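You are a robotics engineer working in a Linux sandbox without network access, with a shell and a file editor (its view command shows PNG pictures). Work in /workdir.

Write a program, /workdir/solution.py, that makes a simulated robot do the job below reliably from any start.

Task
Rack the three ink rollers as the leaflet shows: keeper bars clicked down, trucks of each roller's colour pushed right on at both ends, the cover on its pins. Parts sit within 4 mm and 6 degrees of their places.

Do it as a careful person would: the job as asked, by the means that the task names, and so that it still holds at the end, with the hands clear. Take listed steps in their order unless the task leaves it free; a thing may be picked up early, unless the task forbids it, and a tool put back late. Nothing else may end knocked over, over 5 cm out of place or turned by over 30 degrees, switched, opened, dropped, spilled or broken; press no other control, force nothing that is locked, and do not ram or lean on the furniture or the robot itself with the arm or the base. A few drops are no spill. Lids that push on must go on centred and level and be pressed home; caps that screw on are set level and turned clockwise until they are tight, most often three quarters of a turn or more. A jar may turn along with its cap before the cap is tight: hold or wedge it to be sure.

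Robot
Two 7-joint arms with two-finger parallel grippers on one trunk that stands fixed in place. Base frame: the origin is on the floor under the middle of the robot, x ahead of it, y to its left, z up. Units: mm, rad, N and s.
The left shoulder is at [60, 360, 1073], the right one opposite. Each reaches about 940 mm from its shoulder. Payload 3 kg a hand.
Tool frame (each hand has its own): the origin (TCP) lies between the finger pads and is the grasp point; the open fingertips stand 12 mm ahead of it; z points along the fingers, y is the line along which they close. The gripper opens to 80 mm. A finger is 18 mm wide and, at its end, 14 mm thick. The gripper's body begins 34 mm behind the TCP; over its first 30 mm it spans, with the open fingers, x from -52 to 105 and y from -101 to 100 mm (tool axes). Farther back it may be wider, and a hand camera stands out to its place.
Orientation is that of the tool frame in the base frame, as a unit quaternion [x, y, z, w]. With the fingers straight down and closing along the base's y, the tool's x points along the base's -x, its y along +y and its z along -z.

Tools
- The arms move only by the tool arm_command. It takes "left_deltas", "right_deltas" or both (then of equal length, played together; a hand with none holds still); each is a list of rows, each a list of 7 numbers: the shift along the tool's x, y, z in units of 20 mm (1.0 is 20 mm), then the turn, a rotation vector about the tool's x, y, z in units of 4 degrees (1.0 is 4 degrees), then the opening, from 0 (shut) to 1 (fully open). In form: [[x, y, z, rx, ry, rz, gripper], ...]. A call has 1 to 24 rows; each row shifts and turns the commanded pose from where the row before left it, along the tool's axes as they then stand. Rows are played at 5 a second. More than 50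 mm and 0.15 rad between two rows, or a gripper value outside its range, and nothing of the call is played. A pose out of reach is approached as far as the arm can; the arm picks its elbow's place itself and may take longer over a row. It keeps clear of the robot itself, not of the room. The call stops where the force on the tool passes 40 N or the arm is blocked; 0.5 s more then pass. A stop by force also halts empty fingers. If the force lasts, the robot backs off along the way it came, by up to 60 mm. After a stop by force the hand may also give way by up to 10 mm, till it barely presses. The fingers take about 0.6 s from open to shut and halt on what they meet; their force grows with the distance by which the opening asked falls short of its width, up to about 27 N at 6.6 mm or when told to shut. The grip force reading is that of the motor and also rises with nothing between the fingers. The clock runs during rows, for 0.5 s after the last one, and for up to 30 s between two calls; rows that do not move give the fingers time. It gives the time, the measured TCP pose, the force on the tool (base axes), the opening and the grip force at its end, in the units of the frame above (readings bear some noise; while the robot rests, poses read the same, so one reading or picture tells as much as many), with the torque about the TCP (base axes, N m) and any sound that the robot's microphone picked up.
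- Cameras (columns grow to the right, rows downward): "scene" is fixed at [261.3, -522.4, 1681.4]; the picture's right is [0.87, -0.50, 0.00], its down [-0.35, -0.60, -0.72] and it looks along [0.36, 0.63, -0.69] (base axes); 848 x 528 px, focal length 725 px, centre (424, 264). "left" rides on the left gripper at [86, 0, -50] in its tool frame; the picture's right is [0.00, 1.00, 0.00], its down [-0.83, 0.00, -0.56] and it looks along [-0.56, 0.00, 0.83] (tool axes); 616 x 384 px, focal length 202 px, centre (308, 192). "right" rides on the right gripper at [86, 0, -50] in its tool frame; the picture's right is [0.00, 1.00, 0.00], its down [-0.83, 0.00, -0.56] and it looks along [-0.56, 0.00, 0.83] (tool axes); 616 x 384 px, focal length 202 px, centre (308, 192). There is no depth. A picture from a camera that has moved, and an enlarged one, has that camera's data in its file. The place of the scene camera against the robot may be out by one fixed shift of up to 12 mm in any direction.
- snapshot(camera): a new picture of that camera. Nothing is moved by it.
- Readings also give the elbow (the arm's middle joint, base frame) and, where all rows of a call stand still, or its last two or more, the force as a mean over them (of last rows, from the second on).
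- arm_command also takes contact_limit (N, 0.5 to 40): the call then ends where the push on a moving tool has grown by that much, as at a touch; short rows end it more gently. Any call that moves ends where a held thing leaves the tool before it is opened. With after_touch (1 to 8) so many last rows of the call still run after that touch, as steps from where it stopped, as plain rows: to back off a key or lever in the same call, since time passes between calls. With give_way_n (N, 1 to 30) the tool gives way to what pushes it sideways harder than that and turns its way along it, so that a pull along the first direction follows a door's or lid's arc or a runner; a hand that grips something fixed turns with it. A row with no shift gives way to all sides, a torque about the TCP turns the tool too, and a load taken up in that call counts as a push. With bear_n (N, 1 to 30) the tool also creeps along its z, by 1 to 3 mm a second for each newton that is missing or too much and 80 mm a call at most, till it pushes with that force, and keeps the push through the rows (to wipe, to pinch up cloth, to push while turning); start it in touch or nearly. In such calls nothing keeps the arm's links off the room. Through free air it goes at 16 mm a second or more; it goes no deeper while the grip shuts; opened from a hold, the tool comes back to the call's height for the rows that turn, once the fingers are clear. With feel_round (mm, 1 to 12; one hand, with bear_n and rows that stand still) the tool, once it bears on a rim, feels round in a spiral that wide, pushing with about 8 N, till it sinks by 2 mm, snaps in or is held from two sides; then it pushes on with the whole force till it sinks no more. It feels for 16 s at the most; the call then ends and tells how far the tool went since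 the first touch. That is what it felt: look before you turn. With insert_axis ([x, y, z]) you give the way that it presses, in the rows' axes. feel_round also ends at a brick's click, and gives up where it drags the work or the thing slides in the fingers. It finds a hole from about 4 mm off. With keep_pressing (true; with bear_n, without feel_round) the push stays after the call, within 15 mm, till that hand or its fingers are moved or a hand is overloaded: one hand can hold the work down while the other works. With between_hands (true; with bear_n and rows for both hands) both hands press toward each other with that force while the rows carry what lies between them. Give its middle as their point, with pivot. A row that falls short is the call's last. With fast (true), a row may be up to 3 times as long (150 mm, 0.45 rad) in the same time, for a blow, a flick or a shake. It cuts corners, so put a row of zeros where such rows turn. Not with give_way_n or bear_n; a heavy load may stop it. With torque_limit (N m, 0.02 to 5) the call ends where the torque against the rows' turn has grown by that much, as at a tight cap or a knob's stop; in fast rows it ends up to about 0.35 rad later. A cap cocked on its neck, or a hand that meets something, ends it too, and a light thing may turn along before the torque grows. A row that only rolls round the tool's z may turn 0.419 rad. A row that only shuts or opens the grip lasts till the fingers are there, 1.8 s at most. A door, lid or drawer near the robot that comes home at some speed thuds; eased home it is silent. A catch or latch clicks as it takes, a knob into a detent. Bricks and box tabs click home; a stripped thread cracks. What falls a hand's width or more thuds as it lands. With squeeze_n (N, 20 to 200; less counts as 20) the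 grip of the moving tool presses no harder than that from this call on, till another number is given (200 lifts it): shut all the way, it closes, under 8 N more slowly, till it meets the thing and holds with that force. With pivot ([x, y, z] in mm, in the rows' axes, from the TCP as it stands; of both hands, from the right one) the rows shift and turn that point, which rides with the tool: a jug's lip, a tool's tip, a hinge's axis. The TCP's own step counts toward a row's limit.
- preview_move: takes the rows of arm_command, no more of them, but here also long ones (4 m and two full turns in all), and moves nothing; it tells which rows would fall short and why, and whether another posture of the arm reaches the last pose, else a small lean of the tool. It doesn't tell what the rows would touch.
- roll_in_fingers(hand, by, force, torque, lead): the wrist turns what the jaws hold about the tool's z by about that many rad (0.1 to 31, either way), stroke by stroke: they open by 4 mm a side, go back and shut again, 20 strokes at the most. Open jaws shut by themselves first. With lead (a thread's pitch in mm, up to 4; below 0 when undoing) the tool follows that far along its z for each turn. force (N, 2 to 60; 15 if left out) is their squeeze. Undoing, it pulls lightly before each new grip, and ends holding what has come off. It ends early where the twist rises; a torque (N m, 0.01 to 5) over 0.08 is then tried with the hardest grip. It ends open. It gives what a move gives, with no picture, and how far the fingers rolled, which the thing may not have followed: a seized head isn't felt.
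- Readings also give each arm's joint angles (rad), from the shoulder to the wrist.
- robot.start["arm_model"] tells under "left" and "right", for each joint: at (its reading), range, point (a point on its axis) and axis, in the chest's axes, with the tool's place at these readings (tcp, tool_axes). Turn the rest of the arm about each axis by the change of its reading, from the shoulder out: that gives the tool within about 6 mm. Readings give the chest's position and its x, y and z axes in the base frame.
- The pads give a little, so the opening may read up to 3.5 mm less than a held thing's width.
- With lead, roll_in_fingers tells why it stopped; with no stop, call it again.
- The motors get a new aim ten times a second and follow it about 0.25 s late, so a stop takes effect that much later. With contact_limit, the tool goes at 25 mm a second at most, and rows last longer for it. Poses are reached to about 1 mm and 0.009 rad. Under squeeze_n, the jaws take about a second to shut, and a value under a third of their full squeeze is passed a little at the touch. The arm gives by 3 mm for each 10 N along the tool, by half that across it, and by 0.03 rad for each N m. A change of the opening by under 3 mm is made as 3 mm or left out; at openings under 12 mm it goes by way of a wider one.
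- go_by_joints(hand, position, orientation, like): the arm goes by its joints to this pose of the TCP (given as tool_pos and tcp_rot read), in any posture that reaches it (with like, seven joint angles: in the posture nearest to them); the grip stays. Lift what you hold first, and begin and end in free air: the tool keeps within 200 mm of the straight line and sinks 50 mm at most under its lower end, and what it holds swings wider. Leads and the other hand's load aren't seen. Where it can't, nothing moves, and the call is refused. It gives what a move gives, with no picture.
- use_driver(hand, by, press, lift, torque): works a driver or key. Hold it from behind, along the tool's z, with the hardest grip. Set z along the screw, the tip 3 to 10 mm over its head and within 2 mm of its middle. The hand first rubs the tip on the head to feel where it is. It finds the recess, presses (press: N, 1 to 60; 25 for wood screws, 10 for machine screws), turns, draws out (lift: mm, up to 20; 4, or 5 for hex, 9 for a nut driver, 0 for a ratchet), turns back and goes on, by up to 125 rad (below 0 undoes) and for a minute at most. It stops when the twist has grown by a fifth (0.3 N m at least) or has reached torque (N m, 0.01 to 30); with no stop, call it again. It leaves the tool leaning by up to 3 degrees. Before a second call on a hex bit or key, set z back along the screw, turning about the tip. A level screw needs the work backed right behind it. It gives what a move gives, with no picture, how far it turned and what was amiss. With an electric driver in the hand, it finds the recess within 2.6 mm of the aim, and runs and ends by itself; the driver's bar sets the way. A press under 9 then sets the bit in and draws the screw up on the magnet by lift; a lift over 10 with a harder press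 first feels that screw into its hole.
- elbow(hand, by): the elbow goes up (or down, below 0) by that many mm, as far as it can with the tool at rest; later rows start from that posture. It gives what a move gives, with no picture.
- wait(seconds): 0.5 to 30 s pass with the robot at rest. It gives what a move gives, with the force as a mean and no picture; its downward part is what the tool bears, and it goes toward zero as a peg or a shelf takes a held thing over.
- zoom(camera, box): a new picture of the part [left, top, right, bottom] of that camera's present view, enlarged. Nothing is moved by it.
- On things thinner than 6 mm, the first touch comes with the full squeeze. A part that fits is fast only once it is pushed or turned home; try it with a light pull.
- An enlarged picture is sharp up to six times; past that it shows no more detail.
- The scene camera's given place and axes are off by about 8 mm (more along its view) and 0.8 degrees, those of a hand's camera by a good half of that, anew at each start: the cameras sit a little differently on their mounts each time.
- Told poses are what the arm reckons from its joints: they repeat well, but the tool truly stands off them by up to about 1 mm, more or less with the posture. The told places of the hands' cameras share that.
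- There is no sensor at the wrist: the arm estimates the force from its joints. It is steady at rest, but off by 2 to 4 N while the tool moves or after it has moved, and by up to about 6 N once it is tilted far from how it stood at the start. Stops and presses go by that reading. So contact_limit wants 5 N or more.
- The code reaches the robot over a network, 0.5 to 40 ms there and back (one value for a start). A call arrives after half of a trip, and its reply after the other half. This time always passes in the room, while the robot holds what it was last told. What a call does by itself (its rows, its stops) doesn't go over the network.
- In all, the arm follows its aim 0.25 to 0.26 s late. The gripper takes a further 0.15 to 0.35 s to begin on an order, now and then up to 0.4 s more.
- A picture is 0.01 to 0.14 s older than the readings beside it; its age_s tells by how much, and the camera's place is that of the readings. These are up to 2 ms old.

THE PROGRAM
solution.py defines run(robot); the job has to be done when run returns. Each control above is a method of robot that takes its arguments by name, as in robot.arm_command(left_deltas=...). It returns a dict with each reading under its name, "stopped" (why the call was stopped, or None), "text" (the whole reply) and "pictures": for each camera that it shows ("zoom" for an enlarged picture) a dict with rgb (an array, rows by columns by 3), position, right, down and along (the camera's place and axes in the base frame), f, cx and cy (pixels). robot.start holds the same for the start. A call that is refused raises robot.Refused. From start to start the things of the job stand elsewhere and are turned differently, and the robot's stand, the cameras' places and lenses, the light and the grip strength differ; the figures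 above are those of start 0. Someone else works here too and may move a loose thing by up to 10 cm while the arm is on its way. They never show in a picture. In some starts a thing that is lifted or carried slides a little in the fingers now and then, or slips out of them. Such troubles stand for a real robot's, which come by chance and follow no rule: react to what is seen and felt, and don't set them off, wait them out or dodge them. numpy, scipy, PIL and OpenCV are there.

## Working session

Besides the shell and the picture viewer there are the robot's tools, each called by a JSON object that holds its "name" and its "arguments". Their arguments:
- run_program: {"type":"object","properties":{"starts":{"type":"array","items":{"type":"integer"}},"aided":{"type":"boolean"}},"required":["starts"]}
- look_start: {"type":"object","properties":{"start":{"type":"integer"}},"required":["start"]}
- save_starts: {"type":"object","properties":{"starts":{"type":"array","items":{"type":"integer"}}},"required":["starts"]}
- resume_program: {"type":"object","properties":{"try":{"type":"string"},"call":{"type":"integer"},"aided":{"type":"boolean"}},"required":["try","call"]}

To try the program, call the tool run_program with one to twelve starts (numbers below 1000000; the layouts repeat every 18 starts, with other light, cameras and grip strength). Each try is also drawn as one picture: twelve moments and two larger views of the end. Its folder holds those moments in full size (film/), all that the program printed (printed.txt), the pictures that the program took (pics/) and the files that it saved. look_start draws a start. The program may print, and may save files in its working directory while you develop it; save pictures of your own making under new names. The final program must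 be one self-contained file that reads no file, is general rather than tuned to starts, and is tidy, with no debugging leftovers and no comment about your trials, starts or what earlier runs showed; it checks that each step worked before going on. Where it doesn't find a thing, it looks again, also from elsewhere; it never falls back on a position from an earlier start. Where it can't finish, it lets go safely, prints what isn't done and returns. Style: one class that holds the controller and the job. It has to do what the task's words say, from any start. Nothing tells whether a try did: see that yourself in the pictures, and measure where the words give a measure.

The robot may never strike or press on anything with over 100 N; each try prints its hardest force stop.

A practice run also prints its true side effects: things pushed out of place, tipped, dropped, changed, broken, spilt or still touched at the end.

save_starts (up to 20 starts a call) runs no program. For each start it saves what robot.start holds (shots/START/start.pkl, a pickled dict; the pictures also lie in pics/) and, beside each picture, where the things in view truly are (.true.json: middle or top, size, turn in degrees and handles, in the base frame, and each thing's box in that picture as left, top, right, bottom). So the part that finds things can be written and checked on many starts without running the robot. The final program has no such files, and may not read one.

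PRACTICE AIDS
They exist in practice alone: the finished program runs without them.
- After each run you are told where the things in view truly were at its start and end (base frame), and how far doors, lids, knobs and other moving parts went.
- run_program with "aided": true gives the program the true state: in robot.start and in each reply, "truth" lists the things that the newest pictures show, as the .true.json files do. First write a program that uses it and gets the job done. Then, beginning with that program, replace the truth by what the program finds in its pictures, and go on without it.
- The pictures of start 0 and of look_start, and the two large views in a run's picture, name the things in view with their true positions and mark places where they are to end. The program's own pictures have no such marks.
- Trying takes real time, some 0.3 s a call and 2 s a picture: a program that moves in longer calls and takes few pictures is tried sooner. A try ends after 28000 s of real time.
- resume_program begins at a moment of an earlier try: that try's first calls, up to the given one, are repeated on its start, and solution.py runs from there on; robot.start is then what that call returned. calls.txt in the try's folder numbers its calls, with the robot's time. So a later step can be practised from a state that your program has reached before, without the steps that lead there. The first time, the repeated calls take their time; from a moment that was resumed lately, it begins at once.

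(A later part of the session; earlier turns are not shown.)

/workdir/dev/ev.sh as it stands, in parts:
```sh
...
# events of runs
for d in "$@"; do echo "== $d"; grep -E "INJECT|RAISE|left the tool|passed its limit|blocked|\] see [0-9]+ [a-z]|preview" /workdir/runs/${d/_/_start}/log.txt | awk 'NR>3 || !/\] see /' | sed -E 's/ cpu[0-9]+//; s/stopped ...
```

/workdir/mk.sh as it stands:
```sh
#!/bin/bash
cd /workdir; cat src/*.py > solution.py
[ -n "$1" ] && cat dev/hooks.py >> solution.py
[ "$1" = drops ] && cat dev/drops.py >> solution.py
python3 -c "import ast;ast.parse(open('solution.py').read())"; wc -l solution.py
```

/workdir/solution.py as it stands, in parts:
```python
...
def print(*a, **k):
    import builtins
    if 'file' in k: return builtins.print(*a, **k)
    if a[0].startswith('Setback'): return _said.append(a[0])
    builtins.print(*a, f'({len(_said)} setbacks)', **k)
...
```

{"name": "run_program", "arguments": {"starts": [321,311], "aided": true}}

```text
start 321: the program ran to its end; ended at 821 s after 595 calls; force stops 0; side effects: none; picture: runs/055_start321/film.png
truly, at the start (base frame, mm): black ink roller middle [647.0, 434.0, 773.0], turned 0.0 degrees; black roller truck middle [732.0, 8.0, 766.0], turned 104.0 degrees; black roller truck middle [774.0, -115.0, 766.0], turned -90.0 degrees; red ink roller middle [647.0, 374.0, 773.0], turned 0.0 degrees; red roller truck middle [721.0, -115.0, 766.0], turned -90.0 degrees; red roller truck middle [774.0, -165.0, 766.0], turned -90.0 degrees; blue ink roller middle [647.0, 494.0, 773.0], turned 0.0 degrees; blue roller truck middle [721.0, -165.0, 766.0], turned -90.0 degrees; blue roller truck middle [777.0, 14.0, 766.0], turned 16.0 degrees; dust cover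 middle [592.0, -120.0, 774.0], turned -90.0 degrees; keeper bar middle [732.0, 160.0, 762.0], turned 0.0 degrees; keeper bar middle [777.0, 160.0, 762.0], turned 0.0 degrees; roller rack middle [602.0, 160.0, 789.0], turned -90.0 degrees; roller board middle [647.0, 160.0, 757.0], turned -90.0 degrees
truly, at the end (base frame, mm): black ink roller middle [544.0, 159.0, 808.0], turned -90.0 degrees; black roller truck middle [545.0, 60.0, 807.0], turned -90.0 degrees; red ink roller middle [600.0, 158.0, 808.0], turned -90.0 degrees; red roller truck middle [600.0, 256.0, 807.0], turned -90.0 degrees; red roller truck middle [601.0, 61.0, 807.0], turned -89.0 degrees; blue ink roller middle [656.0, 158.0, 808.0], turned -89.0 degrees; blue roller truck middle [658.0, 61.0, 807.0], turned -90.0 degrees; blue roller truck middle [655.0, 257.0, 807.0], turned -89.0 degrees; dust cover middle [600.0, 159.0, 844.0], turned -90.0 degrees; keeper bar middle [600.0, 242.0, 829.0], turned 90.0 degrees; keeper bar middle [601.0, 75.0, 829.0], turned -90.0 degrees; roller rack middle [600.0, 158.0, 789.0], turned -90.0 degrees
The rollers are racked and covered. (0 setbacks)
time 821 cpu 49 (0 setbacks)

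start 311: the program ran to its end; ended at 832 s after 588 calls; force stops 0; side effects: none; picture: runs/055_start311/film.png
truly, at the start (base frame, mm): black ink roller middle [647.0, 434.0, 773.0], turned 0.0 degrees; black roller truck middle [701.0, 37.0, 766.0], turned 163.0 degrees; black roller truck middle [774.0, -115.0, 766.0], turned -90.0 degrees; red ink roller middle [647.0, 374.0, 773.0], turned 0.0 degrees; red roller truck middle [721.0, -115.0, 766.0], turned -90.0 degrees; red roller truck middle [774.0, -165.0, 766.0], turned -90.0 degrees; blue ink roller middle [647.0, 494.0, 773.0], turned 0.0 degrees; blue roller truck middle [721.0, -165.0, 766.0], turned -90.0 degrees; blue roller truck middle [766.0, -9.0, 766.0], turned -64.0 degrees; dust cover middle [592.0, -120.0, 774.0], turned -90.0 degrees; keeper bar middle [732.0, 160.0, 762.0], turned 0.0 degrees; keeper bar middle [777.0, 160.0, 762.0], turned 0.0 degrees; roller rack middle [602.0, 160.0, 789.0], turned -90.0 degrees; roller board middle [647.0, 160.0, 757.0], turned -90.0 degrees; roller leaflet middle [922.0, 183.0, 873.0], turned -89.0 degrees
truly, at the end (base frame, mm): black ink roller middle [545.0, 155.0, 808.0], turned -86.0 degrees; black roller truck middle [539.0, 254.0, 807.0], turned -86.0 degrees; black roller truck middle [552.0, 59.0, 807.0], turned -86.0 degrees; red ink roller middle [601.0, 159.0, 808.0], turned -86.0 degrees; red roller truck middle [595.0, 257.0, 807.0], turned -86.0 degrees; red roller truck middle [607.0, 63.0, 807.0], turned -86.0 degrees; blue ink roller middle [657.0, 162.0, 808.0], turned -87.0 degrees; blue roller truck middle [663.0, 66.0, 807.0], turned -86.0 degrees; blue roller truck middle [652.0,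 261.0, 807.0], turned -86.0 degrees; dust cover middle [601.0, 160.0, 844.0], turned -86.0 degrees; keeper bar middle [596.0, 243.0, 829.0], turned 94.0 degrees; keeper bar middle [607.0, 77.0, 829.0], turned -86.0 degrees; roller rack middle [601.0, 160.0, 789.0], turned -86.0 degrees
The rollers are racked and covered. (0 setbacks)
time 832 cpu 42 (0 setbacks)
```

```bash
cd /workdir && for r in 055_start321 055_start311; do echo == $r; grep -E "PRESS|INJECT|RAISE|moved ([2-9]|[0-9][0-9])\.|offset .*None|drive the cover" runs/$r/log.txt | sed -E 's/ cpu[0-9]+//' | cut -c1-110; done; grep -n "offset" runs/055_start321/log.txt | tail -8 | cut -c1-130
```

```text
== 055_start321
[306s] PRESS 1 the left black truck
[353s] PRESS 2 the left red truck
[404s] PRESS 3 the left blue truck
[458s] PRESS 4 the right black truck
[512s] PRESS 5 the right red truck
[561s] PRESS 6 the right blue truck
[568s] INJECT jolt
[573s] rack 58 0.57 moved 8.1 err[0.2 0.2 1.1]
[574s] PRESS 7 the left black truck
[597s] PRESS 8 the left red truck
[612s] PRESS 9 the left blue truck
[624s] PRESS 10 the right black truck
[642s] PRESS 11 the right red truck
[656s] PRESS 12 the left black truck
[674s] PRESS 13 the left red truck
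[690s] PRESS 14 the left blue truck
[698s] INJECT jolt
[702s] rack 82 0.81 moved 10.1 err[0.5 1.2 0. ]
[704s] PRESS 15 the left black truck
[715s] PRESS 16 the left red truck
[730s] PRESS 17 the right black truck
[749s] PRESS 18 the right red truck
[763s] PRESS 19 the right blue truck
[812s] drive the cover True [-0.2  0.3  0.9] [-2.6, -3.0, 6.8]
== 055_start311
[312s] PRESS 1 the left black truck
[363s] PRESS 2 the left red truck
[408s] PRESS 3 the left blue truck
[460s] PRESS 4 the right black truck
[508s] PRESS 5 the right red truck
[557s] PRESS 6 the right blue truck
[565s] INJECT jolt
[570s] rack 58 0.74 moved 9.4 err[-0.1 -0.4  0.2]
[570s] PRESS 7 the right blue truck
[584s] PRESS 8 the left black truck
[606s] PRESS 9 the left red truck
[618s] PRESS 10 the left blue truck
[629s] PRESS 11 the right black truck
[648s] PRESS 12 the right red truck
[660s] PRESS 13 the left black truck
[680s] PRESS 14 the left red truck
[686s] INJECT jolt
[691s] rack 82 0.86 moved 9.1 err[-0.2  0.2  0.3]
[693s] PRESS 15 the left black truck
[707s] PRESS 16 the left blue truck
[724s] PRESS 17 the right black truck
[747s] PRESS 18 the right red truck
[759s] PRESS 19 the right blue truck
[774s] PRESS 20 the left blue truck
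[824s] drive the cover True [-0.2  0.3  0.9] [2.1, -1.5, 0.9]
161:[688s cpu38] offset 80 0.94 [ 0.4  0.6 -0.2 -0.1 -0.  -0.1] err[0.  1.1 0.8]
166:[702s cpu39] offset 83 0.97 [-0.6  1.4 -0.2 -0.   0.   0.5] err[0.1 1.5 0.7]
172:[714s cpu39] offset 86 0.83 [ 0.4  0.6 -0.2 -0.1 -0.  -0.1] err[0.2 0.7 0.8]
177:[728s cpu40] offset 89 0.92 [ 0.3  0.6 -0.4  0.   0.  -0. ] err[-0.   1.3  0.6]
182:[747s cpu40] offset 92 0.88 [ 0.3 -0.1 -0.4  0.9 -0.   0.1] err[-0.7  0.9  0.2]
187:[761s cpu41] offset 95 0.88 [ 0.  -0.1 -0.5  0.7  0.  -0.1] err[ 0.1 -0.   0.7]
192:[772s cpu42] offset 98 0.60 [-0.8 -0.2 -0.7  0.1  0.   0.4] err[-0.7  0.3  0.7]
200:[816s cpu49] offset 102 0.58 [0.2 0.7 0.4 0.3 0.5 0. ] err[0.3 0.6 0.1]
```

View /workdir/runs/055_start321/film.png

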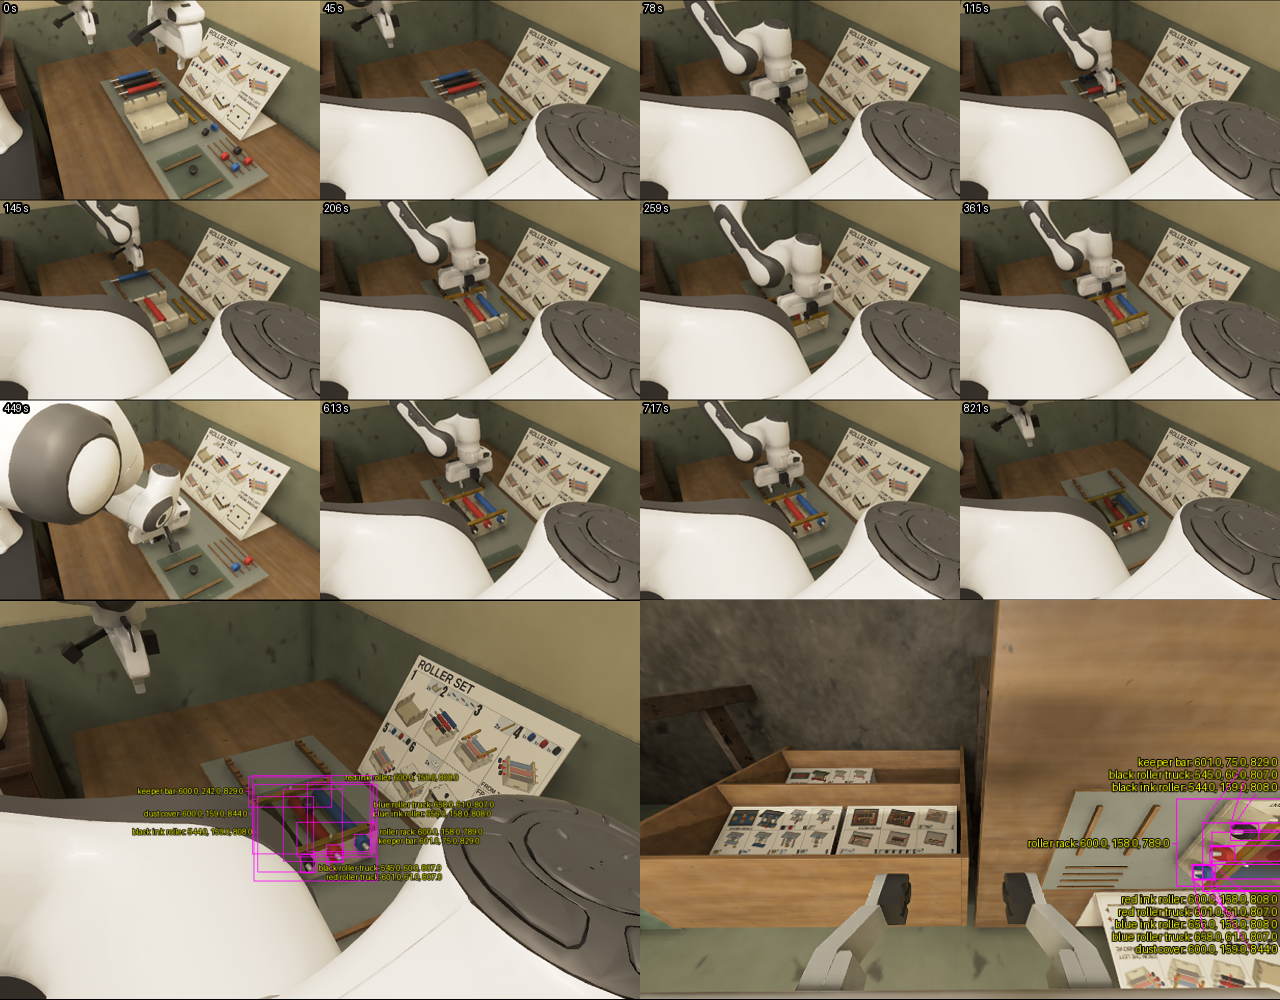

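```bash
cd /workdir && ./mk.sh && md5sum solution.py && rm -rf src_v8 && cp -r src src_v8 && cp solution.py tmp/final_v8.py && grep -c "INJECT\|_LOG\|pickle\|open(" solution.py; awk 'length>120' solution.py | wc -l; tail -3 solution.py
```

```text
1778 solution.py
02d7a6e9e236741361fd4717232bda2b  solution.py
0
0

def run(robot):
    RollerJob(robot).run()
```

{"name": "run_program", "arguments": {"starts": [412,413,414,415,416,417,418,419,420,421,422,423], "aided": false}}

```text
start 412: the program ran to its end; ended at 828 s after 533 calls; force stops 0; side effects: none; picture: runs/056_start412/film.png
truly, at the start (base frame, mm): black ink roller middle [697.0, 484.0, 773.0], turned 0.0 degrees; black roller truck middle [744.0, 56.0, 766.0], turned 67.0 degrees; black roller truck middle [824.0, -65.0, 766.0], turned -90.0 degrees; red ink roller middle [697.0, 424.0, 773.0], turned 0.0 degrees; red roller truck middle [771.0, -65.0, 766.0], turned -90.0 degrees; red roller truck middle [824.0, -115.0, 766.0], turned -90.0 degrees; blue ink roller middle [697.0, 544.0, 773.0], turned 0.0 degrees; blue roller truck middle [771.0, -115.0, 766.0], turned -90.0 degrees; blue roller truck middle [797.0, 21.0, 766.0], turned -179.0 degrees; dust cover middle [642.0, -70.0, 774.0], turned -90.0 degrees; keeper bar middle [785.0, 223.0, 759.0], turned 4.0 degrees; keeper bar middle [827.0, 210.0, 762.0], turned 0.0 degrees; roller rack middle [652.0, 210.0, 789.0], turned -90.0 degrees; roller board middle [697.0, 210.0, 757.0], turned -90.0 degrees
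truly, at the end (base frame, mm): black ink roller middle [596.0, 211.0, 808.0], turned -90.0 degrees; black roller truck middle [596.0, 307.0, 807.0], turned -90.0 degrees; black roller truck middle [596.0, 112.0, 807.0], turned -90.0 degrees; red ink roller middle [652.0, 210.0, 808.0], turned -90.0 degrees; red roller truck middle [652.0, 307.0, 807.0], turned -90.0 degrees; red roller truck middle [653.0, 112.0, 807.0], turned -90.0 degrees; blue ink roller middle [709.0, 210.0, 808.0], turned -90.0 degrees; blue roller truck middle [709.0, 112.0, 807.0], turned -90.0 degrees; blue roller truck middle [709.0, 307.0, 807.0], turned 90.0 degrees; dust cover middle [652.0, 210.0, 844.0], turned -90.0 degrees; keeper bar middle [652.0, 293.0, 829.0], turned -90.0 degrees; keeper bar middle [652.0, 126.0, 829.0], turned -90.0 degrees; roller rack middle [652.0, 210.0, 789.0], turned -90.0 degrees
Setback: the bar slipped out of the fingers.
Setback: the bar slipped out of the fingers.
The rollers are racked and covered.

start 413: the program ran to its end; ended at 904 s after 580 calls; force stops 0; side effects: none; picture: runs/056_start413/film.png
truly, at the start (base frame, mm): black ink roller middle [647.0, 434.0, 773.0], turned 0.0 degrees; black roller truck middle [731.0, -28.0, 766.0], turned 120.0 degrees; black roller truck middle [776.0, -115.0, 766.0], turned -90.0 degrees; red ink roller middle [647.0, 374.0, 773.0], turned 0.0 degrees; red roller truck middle [723.0, -115.0, 766.0], turned -90.0 degrees; red roller truck middle [776.0, -165.0, 766.0], turned -90.0 degrees; blue ink roller middle [647.0, 494.0, 773.0], turned 0.0 degrees; blue roller truck middle [723.0, -165.0, 766.0], turned -90.0 degrees; blue roller truck middle [751.0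, 28.0, 766.0], turned 147.0 degrees; dust cover middle [592.0, -120.0, 774.0], turned -90.0 degrees; keeper bar middle [719.0, 181.0, 759.0], turned 74.0 degrees; keeper bar middle [771.0, 227.0, 759.0], turned 79.0 degrees; roller rack middle [602.0, 160.0, 789.0], turned -90.0 degrees; roller board middle [647.0, 160.0, 757.0], turned -90.0 degrees
truly, at the end (base frame, mm): black ink roller middle [547.0, 160.0, 808.0], turned -90.0 degrees; black roller truck middle [547.0, 257.0, 807.0], turned -90.0 degrees; black roller truck middle [546.0, 62.0, 807.0], turned -90.0 degrees; red ink roller middle [602.0, 161.0, 808.0], turned -90.0 degrees; red roller truck middle [603.0, 258.0, 807.0], turned -90.0 degrees; red roller truck middle [602.0, 62.0, 807.0], turned -90.0 degrees; blue ink roller middle [659.0, 160.0, 808.0], turned -90.0 degrees; blue roller truck middle [659.0, 62.0, 807.0], turned -90.0 degrees; blue roller truck middle [659.0, 258.0, 807.0], turned -90.0 degrees; dust cover middle [603.0, 160.0, 844.0], turned -90.0 degrees; keeper bar middle [603.0, 76.0, 829.0], turned -90.0 degrees; keeper bar middle [602.0, 243.0, 829.0], turned 90.0 degrees; roller rack middle [602.0, 160.0, 789.0], turned -90.0 degrees
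The rollers are racked and covered.

start 414: the program ran to its end; ended at 745 s after 482 calls; force stops 1, the hardest at 40 N; side effects: none; picture: runs/056_start414/film.png
truly, at the start (base frame, mm): black ink roller middle [697.0, 484.0, 773.0], turned 0.0 degrees; black roller truck middle [771.0, -15.0, 766.0], turned -90.0 degrees; black roller truck middle [824.0, -65.0, 766.0], turned -90.0 degrees; red ink roller middle [697.0, 424.0, 773.0], turned 0.0 degrees; red roller truck middle [771.0, -65.0, 766.0], turned -90.0 degrees; red roller truck middle [824.0, -115.0, 766.0], turned -90.0 degrees; blue ink roller middle [697.0, 544.0, 773.0], turned 0.0 degrees; blue roller truck middle [771.0, -115.0, 766.0], turned -90.0 degrees; blue roller truck middle [833.0, 62.0, 766.0], turned 25.0 degrees; dust cover middle [642.0, -70.0, 774.0], turned -90.0 degrees; keeper bar middle [782.0, 210.0, 762.0], turned 0.0 degrees; keeper bar middle [821.0, 246.0, 759.0], turned 71.0 degrees; roller rack middle [652.0, 210.0, 789.0], turned -90.0 degrees; roller board middle [697.0, 210.0, 757.0], turned -90.0 degrees
truly, at the end (base frame, mm): black ink roller middle [598.0, 211.0, 808.0], turned -90.0 degrees; black roller truck middle [598.0, 307.0, 807.0], turned -90.0 degrees; black roller truck middle [599.0, 112.0, 807.0], turned -90.0 degrees; red ink roller middle [655.0, 212.0, 808.0], turned -90.0 degrees; red roller truck middle [655.0, 308.0, 807.0], turned -90.0 degrees; red roller truck middle [655.0, 113.0, 807.0], turned -90.0 degrees; blue ink roller middle [711.0, 211.0, 808.0], turned -89.0 degrees; blue roller truck middle [712.0, 113.0, 807.0], turned -90.0 degrees; blue roller truck middle [710.0, 308.0, 807.0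], turned -90.0 degrees; dust cover middle [655.0, 211.0, 844.0], turned -90.0 degrees; keeper bar middle [654.0, 294.0, 829.0], turned 90.0 degrees; keeper bar middle [655.0, 127.0, 829.0], turned -90.0 degrees; roller rack middle [655.0, 210.0, 789.0], turned -90.0 degrees
The rollers are racked and covered.

start 415: the program ran to its end; ended at 886 s after 602 calls; force stops 0; side effects: none; picture: runs/056_start415/film.png
truly, at the start (base frame, mm): black ink roller middle [647.0, 484.0, 773.0], turned 0.0 degrees; black roller truck middle [726.0, 33.0, 766.0], turned 26.0 degrees; black roller truck middle [774.0, -65.0, 766.0], turned -90.0 degrees; red ink roller middle [647.0, 424.0, 773.0], turned 0.0 degrees; red roller truck middle [721.0, -65.0, 766.0], turned -90.0 degrees; red roller truck middle [774.0, -115.0, 766.0], turned -90.0 degrees; blue ink roller middle [647.0, 544.0, 773.0], turned 0.0 degrees; blue roller truck middle [721.0, -115.0, 766.0], turned -90.0 degrees; blue roller truck middle [775.0, 30.0, 766.0], turned 31.0 degrees; dust cover middle [592.0, -70.0, 774.0], turned -90.0 degrees; keeper bar middle [732.0, 210.0, 762.0], turned 0.0 degrees; keeper bar middle [777.0, 210.0, 762.0], turned 0.0 degrees; roller rack middle [602.0, 210.0, 789.0], turned -90.0 degrees; roller board middle [647.0, 210.0, 757.0], turned -90.0 degrees
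truly, at the end (base frame, mm): black ink roller middle [546.0, 210.0, 808.0], turned -90.0 degrees; black roller truck middle [547.0, 112.0, 807.0], turned 90.0 degrees; black roller truck middle [546.0, 308.0, 807.0], turned 90.0 degrees; red ink roller middle [603.0, 211.0, 808.0], turned -90.0 degrees; red roller truck middle [602.0, 308.0, 807.0], turned -90.0 degrees; red roller truck middle [603.0, 113.0, 807.0], turned -90.0 degrees; blue ink roller middle [659.0, 212.0, 808.0], turned -90.0 degrees; blue roller truck middle [658.0, 308.0, 807.0], turned -90.0 degrees; blue roller truck middle [659.0, 113.0, 807.0], turned -90.0 degrees; dust cover middle [603.0, 210.0, 844.0], turned -90.0 degrees; keeper bar middle [602.0, 294.0, 829.0], turned 90.0 degrees; keeper bar middle [603.0, 127.0, 829.0], turned -90.0 degrees; roller rack middle [603.0, 210.0, 789.0], turned -90.0 degrees
Setback: the roller slipped out of the fingers.
Setback: the roller slipped out of the fingers.
Setback: the truck slipped out of the fingers.
The rollers are racked and covered.

start 416: the program ran to its end; ended at 696 s after 486 calls; force stops 1, the hardest at 40 N; side effects: none; picture: runs/056_start416/film.png
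truly, at the start (base frame, mm): black ink roller middle [697.0, 484.0, 773.0], turned 0.0 degrees; black roller truck middle [771.0, -15.0, 766.0], turned -90.0 degrees; black roller truck middle [824.0, -65.0, 766.0], turned -90.0 degrees; red ink roller middle [697.0, 424.0, 773.0], turned 0.0 degrees; red roller truck middle [771.0, -65.0, 766.0], turned -90.0 degrees; red roller truck middle [824.0, -115.0, 766.0], turned -90.0 degrees; blue ink roller middle [697.0, 544.0, 773.0], turned 0.0 degrees; blue roller truck middle [771.0, -115.0, 766.0], turned -90.0 degrees; blue roller truck middle [799.0, 87.0, 766.0], turned 175.0 degrees; dust cover middle [642.0, -70.0, 774.0], turned -90.0 degrees; keeper bar middle [782.0, 210.0, 762.0], turned 0.0 degrees; keeper bar middle [827.0, 210.0, 762.0], turned 0.0 degrees; roller rack middle [652.0, 210.0, 789.0], turned -90.0 degrees; roller board middle [697.0, 210.0, 757.0], turned -90.0 degrees
truly, at the end (base frame, mm): black ink roller middle [598.0, 211.0, 808.0], turned -90.0 degrees; black roller truck middle [597.0, 307.0, 807.0], turned -90.0 degrees; black roller truck middle [598.0, 112.0, 807.0], turned -90.0 degrees; red ink roller middle [653.0, 210.0, 808.0], turned -90.0 degrees; red roller truck middle [653.0, 308.0, 807.0], turned -90.0 degrees; red roller truck middle [654.0, 113.0, 807.0], turned -90.0 degrees; blue ink roller middle [709.0, 212.0, 808.0], turned -90.0 degrees; blue roller truck middle [710.0, 112.0, 807.0], turned -90.0 degrees; blue roller truck middle [709.0, 308.0, 807.0], turned -90.0 degrees; dust cover middle [653.0, 210.0, 844.0], turned -90.0 degrees; keeper bar middle [653.0, 294.0, 829.0], turned 90.0 degrees; keeper bar middle [653.0, 127.0, 829.0], turned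 -90.0 degrees; roller rack middle [653.0, 210.0, 789.0], turned -90.0 degrees
The rollers are racked and covered.

start 417: the program ran to its end; ended at 1150 s after 679 calls; force stops 0; side effects: none; picture: runs/056_start417/film.png
truly, at the start (base frame, mm): black ink roller middle [647.0, 434.0, 773.0], turned 0.0 degrees; black roller truck middle [684.0, 55.0, 766.0], turned -167.0 degrees; black roller truck middle [776.0, -115.0, 766.0], turned -90.0 degrees; red ink roller middle [647.0, 374.0, 773.0], turned 0.0 degrees; red roller truck middle [721.0, -115.0, 766.0], turned -90.0 degrees; red roller truck middle [776.0, -165.0, 766.0], turned -90.0 degrees; blue ink roller middle [647.0, 494.0, 773.0], turned 0.0 degrees; blue roller truck middle [723.0, -165.0, 766.0], turned -90.0 degrees; blue roller truck middle [773.0, 17.0, 766.0], turned 88.0 degrees; dust cover middle [592.0, -120.0, 774.0], turned -90.0 degrees; keeper bar middle [737.0, 194.0, 759.0], turned 177.0 degrees; keeper bar middle [777.0, 160.0, 762.0], turned 0.0 degrees; roller rack middle [602.0, 160.0, 789.0], turned -90.0 degrees; roller board middle [647.0, 160.0, 757.0], turned -90.0 degrees
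truly, at the end (base frame, mm): black ink roller middle [546.0, 161.0, 808.0], turned -90.0 degrees; black roller truck middle [546.0, 63.0, 807.0], turned -90.0 degrees; black roller truck middle [546.0, 258.0, 807.0], turned -90.0 degrees; red ink roller middle [602.0, 160.0, 808.0], turned -90.0 degrees; red roller truck middle [602.0, 258.0, 807.0], turned -90.0 degrees; red roller truck middle [602.0, 63.0, 807.0], turned -90.0 degrees; blue ink roller middle [658.0, 162.0, 808.0], turned -90.0 degrees; blue roller truck middle [658.0, 258.0, 807.0], turned -90.0 degrees; blue roller truck middle [658.0, 63.0, 807.0], turned 90.0 degrees; dust cover middle [602.0, 160.0, 844.0], turned -90.0 degrees; keeper bar middle [602.0, 77.0, 829.0], turned -90.0 degrees; keeper bar middle [602.0, 244.0, 829.0], turned -90.0 degrees; roller rack middle [602.0, 160.0, 789.0], turned -90.0 degrees
Setback: the bar isn't where it was.
Setback: there is no clear way to take the truck.
Setback: there is no clear way to take the truck.
Setback: there is no clear way to take the truck.
Setback: the fingers met something on the way to the truck.
Setback: there is no clear way to take the truck.
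Setback: there is no clear way to take the truck.
Setback: there is no clear way to take the truck.
The rollers are racked and covered.

start 418: the program ran to its end; ended at 872 s after 573 calls; force stops 0; side effects: none; picture: runs/056_start418/film.png
truly, at the start (base frame, mm): black ink roller middle [647.0, 484.0, 773.0], turned 0.0 degrees; black roller truck middle [692.0, 61.0, 766.0], turned 58.0 degrees; black roller truck middle [774.0, -65.0, 766.0], turned -90.0 degrees; red ink roller middle [647.0, 424.0, 773.0], turned 0.0 degrees; red roller truck middle [721.0, -65.0, 766.0], turned -90.0 degrees; red roller truck middle [774.0, -115.0, 766.0], turned -90.0 degrees; blue ink roller middle [647.0, 544.0, 773.0], turned 0.0 degrees; blue roller truck middle [721.0, -115.0, 766.0], turned -90.0 degrees; blue roller truck middle [761.0, 86.0, 766.0], turned 162.0 degrees; dust cover middle [592.0, -70.0, 774.0], turned -90.0 degrees; keeper bar middle [732.0, 210.0, 762.0], turned 0.0 degrees; keeper bar middle [790.0, 265.0, 759.0], turned 71.0 degrees; roller rack middle [602.0, 210.0, 789.0], turned -90.0 degrees; roller board middle [647.0, 210.0, 757.0], turned -90.0 degrees
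truly, at the end (base frame, mm): black ink roller middle [543.0, 222.0, 808.0], turned -92.0 degrees; black roller truck middle [547.0, 319.0, 807.0], turned -92.0 degrees; black roller truck middle [539.0, 124.0, 807.0], turned -92.0 degrees; red ink roller middle [599.0, 221.0, 808.0], turned -92.0 degrees; red roller truck middle [603.0, 316.0, 807.0], turned -92.0 degrees; red roller truck middle [595.0, 122.0, 807.0], turned -92.0 degrees; blue ink roller middle [656.0, 217.0, 808.0], turned -92.0 degrees; blue roller truck middle [660.0, 314.0, 807.0], turned -92.0 degrees; blue roller truck middle [652.0, 119.0, 807.0], turned 88.0 degrees; dust cover middle [599.0, 219.0, 844.0], turned -92.0 degrees; keeper bar middle [603.0, 302.0, 829.0], turned 88.0 degrees; keeper bar middle [596.0, 136.0, 829.0], turned -92.0 degrees; roller rack middle [599.0, 219.0, 789.0], turned -92.0 degrees
Setback: the bar slipped out of the fingers.
The rollers are racked and covered.

start 419: the program ran to its end; ended at 672 s after 464 calls; force stops 0; side effects: none; picture: runs/056_start419/film.png
truly, at the start (base frame, mm): black ink roller middle [647.0, 434.0, 773.0], turned 0.0 degrees; black roller truck middle [701.0, 37.0, 766.0], turned 163.0 degrees; black roller truck middle [774.0, -115.0, 766.0], turned -90.0 degrees; red ink roller middle [647.0, 374.0, 773.0], turned 0.0 degrees; red roller truck middle [721.0, -115.0, 766.0], turned -90.0 degrees; red roller truck middle [774.0, -165.0, 766.0], turned -90.0 degrees; blue ink roller middle [647.0, 494.0, 773.0], turned 0.0 degrees; blue roller truck middle [721.0, -165.0, 766.0], turned -90.0 degrees; blue roller truck middle [766.0, -9.0, 766.0], turned -64.0 degrees; dust cover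 middle [592.0, -120.0, 774.0], turned -90.0 degrees; keeper bar middle [732.0, 160.0, 762.0], turned 0.0 degrees; keeper bar middle [777.0, 160.0, 762.0], turned 0.0 degrees; roller rack middle [602.0, 160.0, 789.0], turned -90.0 degrees; roller board middle [647.0, 160.0, 757.0], turned -90.0 degrees; roller leaflet middle [922.0, 183.0, 873.0], turned -89.0 degrees
truly, at the end (base frame, mm): black ink roller middle [546.0, 160.0, 808.0], turned -90.0 degrees; black roller truck middle [547.0, 257.0, 807.0], turned -90.0 degrees; black roller truck middle [546.0, 62.0, 807.0], turned -90.0 degrees; red ink roller middle [602.0, 161.0, 808.0], turned -90.0 degrees; red roller truck middle [603.0, 257.0, 807.0], turned -90.0 degrees; red roller truck middle [603.0, 62.0, 807.0], turned -90.0 degrees; blue ink roller middle [659.0, 159.0, 808.0], turned -90.0 degrees; blue roller truck middle [659.0, 62.0, 807.0], turned -90.0 degrees; blue roller truck middle [659.0, 257.0, 807.0], turned -90.0 degrees; dust cover middle [601.0, 160.0, 844.0], turned -90.0 degrees; keeper bar middle [602.0, 243.0, 829.0], turned 90.0 degrees; keeper bar middle [602.0, 76.0, 829.0], turned -90.0 degrees; roller rack middle [602.0, 160.0, 789.0], turned -90.0 degrees
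The rollers are racked and covered.

start 420: the program ran to its end; ended at 733 s after 499 calls; force stops 0; side effects: none; picture: runs/056_start420/film.png
truly, at the start (base frame, mm): black ink roller middle [647.0, 434.0, 773.0], turned 0.0 degrees; black roller truck middle [753.0, -2.0, 766.0], turned 174.0 degrees; black roller truck middle [775.0, -128.0, 767.0], turned -149.0 degrees; red ink roller middle [647.0, 374.0, 773.0], turned 0.0 degrees; red roller truck middle [722.0, -101.0, 766.0], turned 20.0 degrees; red roller truck middle [776.0, -165.0, 766.0], turned -90.0 degrees; blue ink roller middle [647.0, 494.0, 773.0], turned 0.0 degrees; blue roller truck middle [723.0, -165.0, 766.0], turned -90.0 degrees; blue roller truck middle [787.0, -12.0, 766.0], turned 30.0 degrees; dust cover middle [592.0, -120.0, 774.0], turned -90.0 degrees; keeper bar middle [732.0, 160.0, 762.0], turned 0.0 degrees; keeper bar middle [777.0, 160.0, 762.0], turned 0.0 degrees; roller rack middle [602.0, 160.0, 789.0], turned -90.0 degrees; roller board middle [647.0, 160.0, 757.0], turned -90.0 degrees; roller leaflet middle [926.0, 84.0, 873.0], turned -91.0 degrees
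truly, at the end (base frame, mm): black ink roller middle [546.0, 162.0, 808.0], turned -90.0 degrees; black roller truck middle [546.0, 258.0, 807.0], turned 90.0 degrees; black roller truck middle [546.0, 63.0, 807.0], turned -90.0 degrees; red ink roller middle [602.0, 160.0, 808.0], turned -90.0 degrees; red roller truck middle [603.0, 258.0, 807.0], turned -90.0 degrees; red roller truck middle [602.0, 63.0, 807.0], turned 90.0 degrees; blue ink roller middle [658.0, 162.0, 808.0], turned -90.0 degrees; blue roller truck middle [658.0, 63.0, 807.0], turned -90.0 degrees; blue roller truck middle [658.0, 258.0, 807.0], turned 90.0 degrees; dust cover middle [602.0, 160.0, 844.0], turned -90.0 degrees; keeper bar middle [602.0, 77.0, 829.0], turned -90.0 degrees; keeper bar middle [602.0, 244.0, 829.0], turned -90.0 degrees; roller rack middle [602.0, 160.0, 789.0], turned -90.0 degrees
Setback: the bar isn't where it was.
The rollers are racked and covered.

start 421: the program ran to its end; ended at 880 s after 564 calls; force stops 1, the hardest at 40 N; side effects: none; picture: runs/056_start421/film.png
truly, at the start (base frame, mm): black ink roller middle [697.0, 484.0, 773.0], turned 0.0 degrees; black roller truck middle [799.0, 4.0, 767.0], turned 124.0 degrees; black roller truck middle [825.0, -65.0, 766.0], turned -90.0 degrees; red ink roller middle [697.0, 424.0, 773.0], turned 0.0 degrees; red roller truck middle [747.0, -62.0, 766.0], turned -171.0 degrees; red roller truck middle [825.0, -115.0, 766.0], turned -90.0 degrees; blue ink roller middle [697.0, 544.0, 773.0], turned 0.0 degrees; blue roller truck middle [772.0, -115.0, 766.0], turned -90.0 degrees; blue roller truck middle [834.0, 66.0, 766.0], turned 97.0 degrees; dust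 cover middle [642.0, -70.0, 774.0], turned -90.0 degrees; keeper bar middle [782.0, 210.0, 762.0], turned 0.0 degrees; keeper bar middle [830.0, 291.0, 759.0], turned 89.0 degrees; roller rack middle [652.0, 210.0, 789.0], turned -90.0 degrees; roller board middle [697.0, 210.0, 757.0], turned -90.0 degrees
truly, at the end (base frame, mm): black ink roller middle [597.0, 211.0, 808.0], turned -90.0 degrees; black roller truck middle [598.0, 112.0, 807.0], turned -90.0 degrees; black roller truck middle [597.0, 307.0, 807.0], turned -90.0 degrees; red ink roller middle [654.0, 209.0, 808.0], turned -90.0 degrees; red roller truck middle [654.0, 308.0, 807.0], turned 90.0 degrees; red roller truck middle [654.0, 113.0, 807.0], turned -90.0 degrees; blue ink roller middle [710.0, 212.0, 808.0], turned -90.0 degrees; blue roller truck middle [710.0, 308.0, 807.0], turned 90.0 degrees; blue roller truck middle [711.0, 113.0, 807.0], turned 90.0 degrees; dust cover middle [654.0, 210.0, 844.0], turned -90.0 degrees; keeper bar middle [654.0, 294.0, 829.0], turned 90.0 degrees; keeper bar middle [654.0, 127.0, 829.0], turned -90.0 degrees; roller rack middle [654.0, 210.0, 789.0], turned -90.0 degrees
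The rollers are racked and covered.

start 422: the program ran to its end; ended at 1063 s after 665 calls; force stops 1, the hardest at 40 N; side effects: none; picture: runs/056_start422/film.png
truly, at the start (base frame, mm): black ink roller middle [647.0, 434.0, 773.0], turned 0.0 degrees; black roller truck middle [705.0, 6.0, 766.0], turned 114.0 degrees; black roller truck middle [774.0, -115.0, 766.0], turned -90.0 degrees; red ink roller middle [647.0, 374.0, 773.0], turned 0.0 degrees; red roller truck middle [721.0, -115.0, 766.0], turned -90.0 degrees; red roller truck middle [774.0, -165.0, 766.0], turned -90.0 degrees; blue ink roller middle [647.0, 494.0, 773.0], turned 0.0 degrees; blue roller truck middle [721.0, -165.0, 766.0], turned -90.0 degrees; blue roller truck middle [758.0, 20.0, 766.0], turned 73.0 degrees; dust cover middle [592.0, -120.0, 774.0], turned -90.0 degrees; keeper bar middle [732.0, 160.0, 762.0], turned 0.0 degrees; keeper bar middle [777.0, 160.0, 762.0], turned 0.0 degrees
truly, at the end (base frame, mm): black ink roller middle [546.0, 160.0, 808.0], turned -90.0 degrees; black roller truck middle [545.0, 62.0, 807.0], turned 90.0 degrees; black roller truck middle [546.0, 257.0, 807.0], turned 90.0 degrees; red ink roller middle [602.0, 161.0, 808.0], turned -90.0 degrees; red roller truck middle [602.0, 257.0, 807.0], turned -90.0 degrees; red roller truck middle [602.0, 62.0, 807.0], turned 90.0 degrees; blue ink roller middle [658.0, 161.0, 808.0], turned -90.0 degrees; blue roller truck middle [658.0, 257.0, 807.0], turned 90.0 degrees; blue roller truck middle [658.0, 62.0, 807.0], turned -90.0 degrees; dust cover middle [602.0, 160.0, 844.0], turned -90.0 degrees; keeper bar middle [602.0, 243.0, 829.0], turned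 90.0 degrees; keeper bar middle [602.0, 76.0, 829.0], turned -90.0 degrees; roller rack middle [602.0, 160.0, 789.0], turned -90.0 degrees
Setback: the bar slipped out of the fingers.
Setback: the truck slipped out of the fingers.
Setback: the truck slipped out of the fingers.
Setback: the truck slipped out of the fingers.
Setback: there is no clear way to take the truck.
Setback: the truck slipped out of the fingers.
The rollers are racked and covered.

start 423: the program ran to its end; ended at 714 s after 492 calls; force stops 1, the hardest at 40 N; side effects: none; picture: runs/056_start423/film.png
truly, at the start (base frame, mm): black ink roller middle [647.0, 434.0, 773.0], turned 0.0 degrees; black roller truck middle [733.0, 10.0, 766.0], turned -16.0 degrees; black roller truck middle [774.0, -115.0, 766.0], turned -90.0 degrees; red ink roller middle [647.0, 374.0, 773.0], turned 0.0 degrees; red roller truck middle [721.0, -115.0, 766.0], turned -90.0 degrees; red roller truck middle [774.0, -165.0, 766.0], turned -90.0 degrees; blue ink roller middle [647.0, 494.0, 773.0], turned 0.0 degrees; blue roller truck middle [721.0, -165.0, 766.0], turned -90.0 degrees; blue roller truck middle [773.0, -31.0, 766.0], turned -27.0 degrees; dust cover middle [592.0, -120.0, 774.0], turned -90.0 degrees; keeper bar middle [732.0, 160.0, 762.0], turned 0.0 degrees; keeper bar middle [777.0, 160.0, 762.0], turned 0.0 degrees; roller rack middle [602.0, 160.0, 789.0], turned -90.0 degrees; roller board middle [647.0, 160.0, 757.0], turned -90.0 degrees
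truly, at the end (base frame, mm): black ink roller middle [547.0, 160.0, 808.0], turned -90.0 degrees; black roller truck middle [547.0, 258.0, 807.0], turned -90.0 degrees; black roller truck middle [547.0, 63.0, 807.0], turned -90.0 degrees; red ink roller middle [603.0, 161.0, 808.0], turned -90.0 degrees; red roller truck middle [603.0, 258.0, 807.0], turned -90.0 degrees; red roller truck middle [603.0, 63.0, 807.0], turned -90.0 degrees; blue ink roller middle [659.0, 162.0, 808.0], turned -90.0 degrees; blue roller truck middle [660.0, 63.0, 807.0], turned -90.0 degrees; blue roller truck middle [658.0, 258.0, 807.0], turned -90.0 degrees; dust cover middle [603.0, 160.0, 844.0], turned -90.0 degrees; keeper bar middle [603.0, 244.0, 829.0], turned 90.0 degrees; keeper bar middle [603.0, 77.0, 829.0], turned -90.0 degrees; roller rack middle [603.0, 160.0, 789.0], turned -90.0 degrees
Setback: the roller slipped out of the fingers.
Setback: the roller slipped out of the fingers.
The rollers are racked and covered.
```

```bash
cd /workdir && python3 - <<'E'
import numpy as np
# true end places from the run's reply: rack (x,y,turn), rollers k/r/b, trucks k,k,r,r,b,b, cover, bars
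R={412:((652,210,-90),[(596,211),(652,210),(709,210)],[(596,307),(596,112),(652,307),(653,112),(709,112),(709,307)],(652,210),[(652,293),(652,126)]),
413:((602,160,-90),[(547,160),(602,161),(659,160)],[(547,257),(546,62),(603,258),(602,62),(659,62),(659,258)],(603,160),[(603,76),(602,243)]),
414:((655,210,-90),[(598,211),(655,212),(711,211)],[(598,307),(599,112),(655,308),(655,113),(712,113),(710,308)],(655,211),[(654,294),(655,127)]),
415:((603,210,-90),[(546,210),(603,211),(659,212)],[(547,112),(546,308),(602,308),(603,113),(658,308),(659,113)],(603,210),[(602,294),(603,127)]),
416:((653,210,-90),[(598,211),(653,210),(709,212)],[(597,307),(598,112),(653,308),(654,113),(710,112),(709,308)],(653,210),[(653,294),(653,127)]),
417:((602,160,-90),[(546,161),(602,160),(658,162)],[(546,63),(546,258),(602,258),(602,63),(658,258),(658,63)],(602,160),[(602,77),(602,244)]),
418:((599,219,-92),[(543,222),(599,221),(656,217)],[(547,319),(539,124),(603,316),(595,122),(660,314),(652,119)],(599,219),[(603,302),(596,136)]),
419:((602,160,-90),[(546,160),(602,161),(659,159)],[(547,257),(546,62),(603,257),(603,62),(659,62),(659,257)],(601,160),[(602,243),(602,76)]),
420:((602,160,-90),[(546,162),(602,160),(658,162)],[(546,258),(546,63),(603,258),(602,63),(658,63),(658,258)],(602,160),[(602,77),(602,244)]),
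421:((654,210,-90),[(597,211),(654,209),(710,212)],[(598,112),(597,307),(654,308),(654,113),(710,308),(711,113)],(654,210),[(654,294),(654,127)]),
422:((602,160,-90),[(546,160),(602,161),(658,161)],[(545,62),(546,257),(602,257),(602,62),(658,257),(658,62)],(602,160),[(602,243),(602,76)]),
423:((603,160,-90),[(547,160),(603,161),(659,162)],[(547,258),(547,63),(603,258),(603,63),(660,63),(658,258)],(603,160),[(603,244),(603,77)])}
for s,(rk,ro,tr,cv,ba) in R.items():
    a=np.radians(rk[2]+90); M=np.array([[np.cos(a),np.sin(a)],[-np.sin(a),np.cos(a)]])
    L=lambda p:M@(np.array(p)-rk[:2])
    e=[np.hypot(*(L(p)-(x,0))) for p,x in zip(ro,(-56,0,56))]
    t=[np.hypot(L(p)[0]-x,abs(L(p)[1])-97.5) for p,x in zip(tr,(-56,-56,0,0,56,56))]
    b=[np.hypot(L(p)[0],abs(L(p)[1])-83.5) for p in ba]
    print(s,'rollers %.1f trucks %.1f bars %.1f cover %.1f'%(max(e),max(t),max(b),np.hypot(*L(cv))))
E
grep -c slipped runs/056_*/printed.txt | tr '\n' ' '; echo
for f in runs/04[0-7]_*/log.txt runs/03*/log.txt; do grep -H -B1 -A1 "passed its limit at 40" $f 2>/dev/null; done | sed -E 's/ cpu[0-9]+//; s/\(the readings.*//; s/runs\///; s/.log.txt//' | cut -c1-150 | tail -40; md5sum solution.py runs/056_start412/solution.py
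```

```text
412 rollers 1.0 trucks 1.1 bars 0.5 cover 0.0
413 rollers 1.0 trucks 1.1 bars 1.1 cover 1.0
414 rollers 2.0 trucks 1.1 bars 1.1 cover 1.0
415 rollers 2.0 trucks 1.1 bars 1.1 cover 0.0
416 rollers 2.0 trucks 1.1 bars 0.5 cover 0.0
417 rollers 2.0 trucks 0.5 bars 0.5 cover 0.0
418 rollers 2.0 trucks 1.7 bars 1.2 cover 0.0
419 rollers 1.4 trucks 1.1 bars 0.5 cover 1.0
420 rollers 2.0 trucks 1.1 bars 0.5 cover 0.0
421 rollers 2.0 trucks 1.1 bars 0.5 cover 0.0
422 rollers 1.0 trucks 1.1 bars 0.5 cover 0.0
423 rollers 2.0 trucks 1.1 bars 0.5 cover 0.0
runs/056_start412/printed.txt:2 runs/056_start413/printed.txt:0 runs/056_start414/printed.txt:0 runs/056_start415/printed.txt:3 runs/056_start416/printed.txt:0 runs/056_start417/printed.txt:0 runs/056_start418/printed.txt:1 runs/056_start419/printed.txt:0 runs/056_start420/printed.txt:0 runs/056_start421/printed.txt:0 runs/056_start422/printed.txt:5 runs/056_start423/printed.txt:2 
043_start146-[635s] see 50
043_start146:[640s]    ! stopped in row 7 (left hand): the force on the tool passed its limit at 40 N 
043_start146:[642s] RAISE pinch the left hand didn't get where it was sent (stopped in row 7 (left hand): the force on the tool passed its limit at 40
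043_start147-[178s] plan brass bar left stage cost 50.2 g8 [411.4 408.6 754. ] yaw -180 tilt 10 [384.5 299.1 766.6] yaw -0 tilt 45
043_start147:[183s]    ! stopped in row 10 (left hand): the force on the tool passed its limit at 40 N 
043_start147-[188s] pinched 4.8
047_start157-[658s] plan red truck left final cost 12.6 g3 [ 722.7 -107.4  771.2] yaw -91 tilt 12 [602.1 264.8 812.8] yaw -90 tilt 8
047_start157:[668s]    ! stopped in row 1 (left hand): the force on the tool passed its limit at 40 N 
047_start157-[671s] pinched 26.8
030_start127-[276s]    ! stopped in row 10 (left hand): the force on the tool passed its limit at 46 N 
030_start127:[278s]    ! stopped in row 2 (left hand): the force on the tool passed its limit at 40 N 
030_start127:[280s]    ! stopped in row 3 (left hand): the force on the tool passed its limit at 40 N 
030_start127-[282s] put down
030_start130-[637s] plan red truck left final cost 8.6 g3 [720.5 -57.6 770.8] yaw -91 tilt 11 [601.6 314.  812.9] yaw -90 tilt 8
030_start130:[644s]    ! stopped in row 2 (left hand): the force on the tool passed its limit at 40 N 
030_start130-[646s] pinched 26.8
030_start131-[370s] plan red truck left final cost 12.3 g3 [ 720.4 -109.4  772.4] yaw -90 tilt 12 [602.3 263.4 813.4] yaw -90 tilt 8
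030_start131:[377s]    ! stopped in row 2 (left hand): the force on the tool passed its limit at 40 N 
030_start131-[379s] pinched 27.0
036_start198-[346s] plan black truck left final cost 10.7 g3 [770.4  -9.3 770.7] yaw -91 tilt 12 [596.2 313.3 812.6] yaw -90 tilt 8
036_start198:[353s]    ! stopped in row 1 (left hand): the force on the tool passed its limit at 40 N 
036_start198-[356s] pinched 27.0
036_start200-[425s] plan black truck right final cost 14.4 g3 [823.8 -70.9 770.9] yaw 91 tilt 12 [595.7 106.4 813.9] yaw 90 tilt 8
036_start200:[436s]    ! stopped in row 1 (right hand): the force on the tool passed its limit at 40 N 
036_start200-[439s] pinched 26.9
036_start202-[117s] plan brass bar left stage cost 44.5 g8 [370.8 260.  753.3] yaw -0 tilt 10 [384.5 530.2 766.8] yaw 0 tilt 45
036_start202:[128s]    ! stopped in row 1 (left hand): the force on the tool passed its limit at 40 N 
036_start202-[130s] pinched 4.7
037_start210-[171s] plan brass bar left final cost 0.3 g0 [731.9 159.1 775.6] yaw -180 tilt 0 [602.  242.8 841.6] yaw -90 tilt 0
037_start210:[179s]    ! stopped in row 1 (left hand): the force on the tool passed its limit at 40 N 
037_start210-[181s] pinched 4.9
037_start211-[98s] plan brass bar left stage cost 44.1 g8 [370.5 479.9 753.5] yaw -0 tilt 10 [385.6 480.8 766.3] yaw -0 tilt 45
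037_start211:[104s]    ! stopped in row 10 (left hand): the force on the tool passed its limit at 40 N 
037_start211-[109s] pinched 4.9
038_start138-[362s] plan red truck left final cost 13.4 g3 [ 723.  -108.3  770. ] yaw -91 tilt 11 [602.4 263.3 813.8] yaw -90 tilt 8
038_start138:[370s]    ! stopped in row 1 (left hand): the force on the tool passed its limit at 40 N 
038_start138-[372s] pinched 26.9
038_start139-[323s] plan brass bar left final cost 0.3 g0 [391.7 480.1 763.7] yaw -1 tilt 1 [602.   76.1 841.7] yaw -90 tilt 0
038_start139:[335s]    ! stopped in row 1 (left hand): the force on the tool passed its limit at 40 N 
038_start139-[337s] pinched 5.3
02d7a6e9e236741361fd4717232bda2b  solution.py
02d7a6e9e236741361fd4717232bda2b  runs/056_start412/solution.py
```

View /workdir/runs/056_start418/film.png

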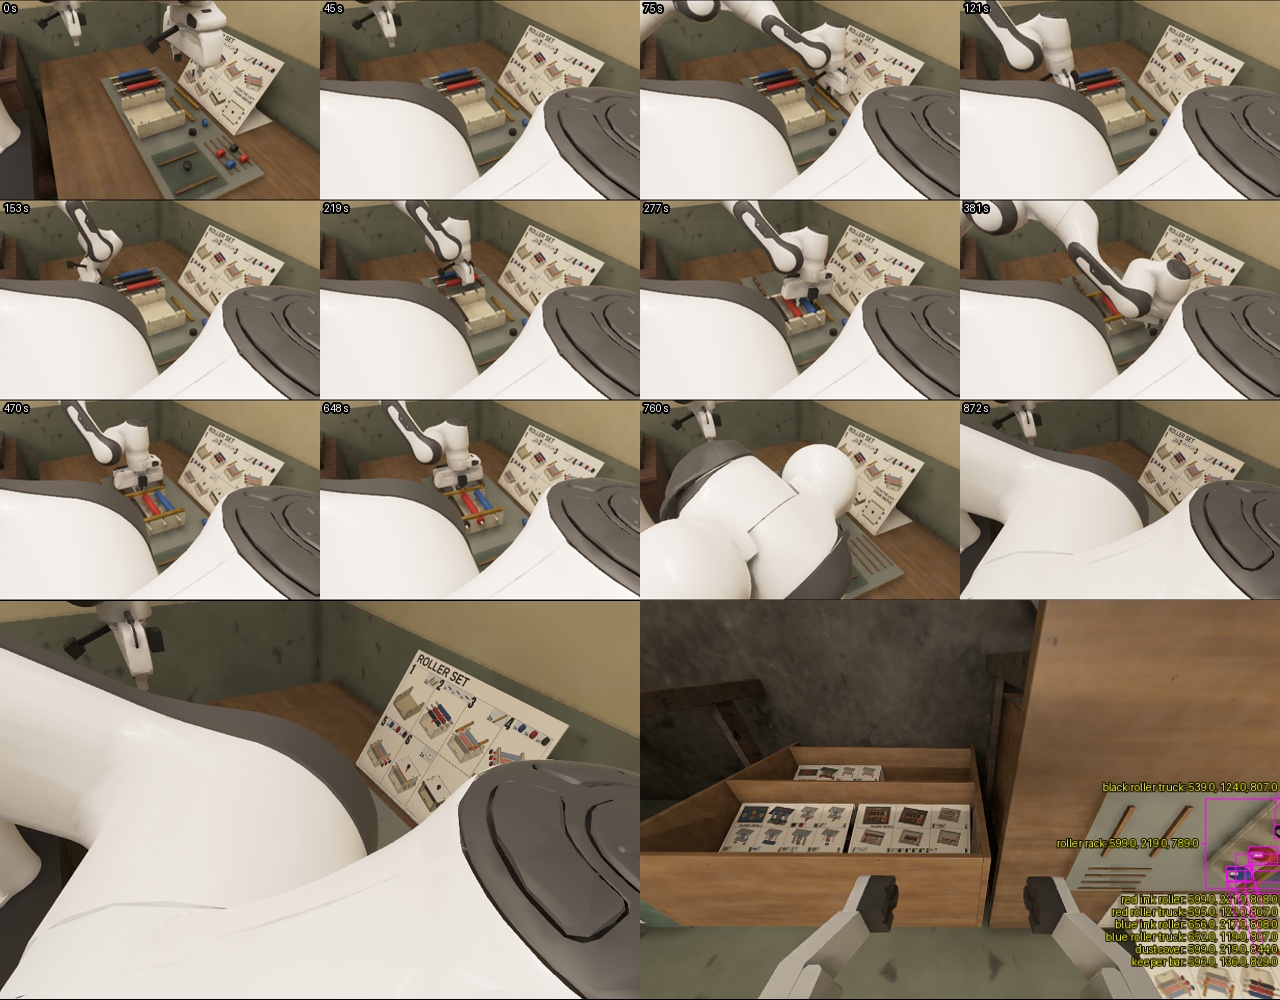

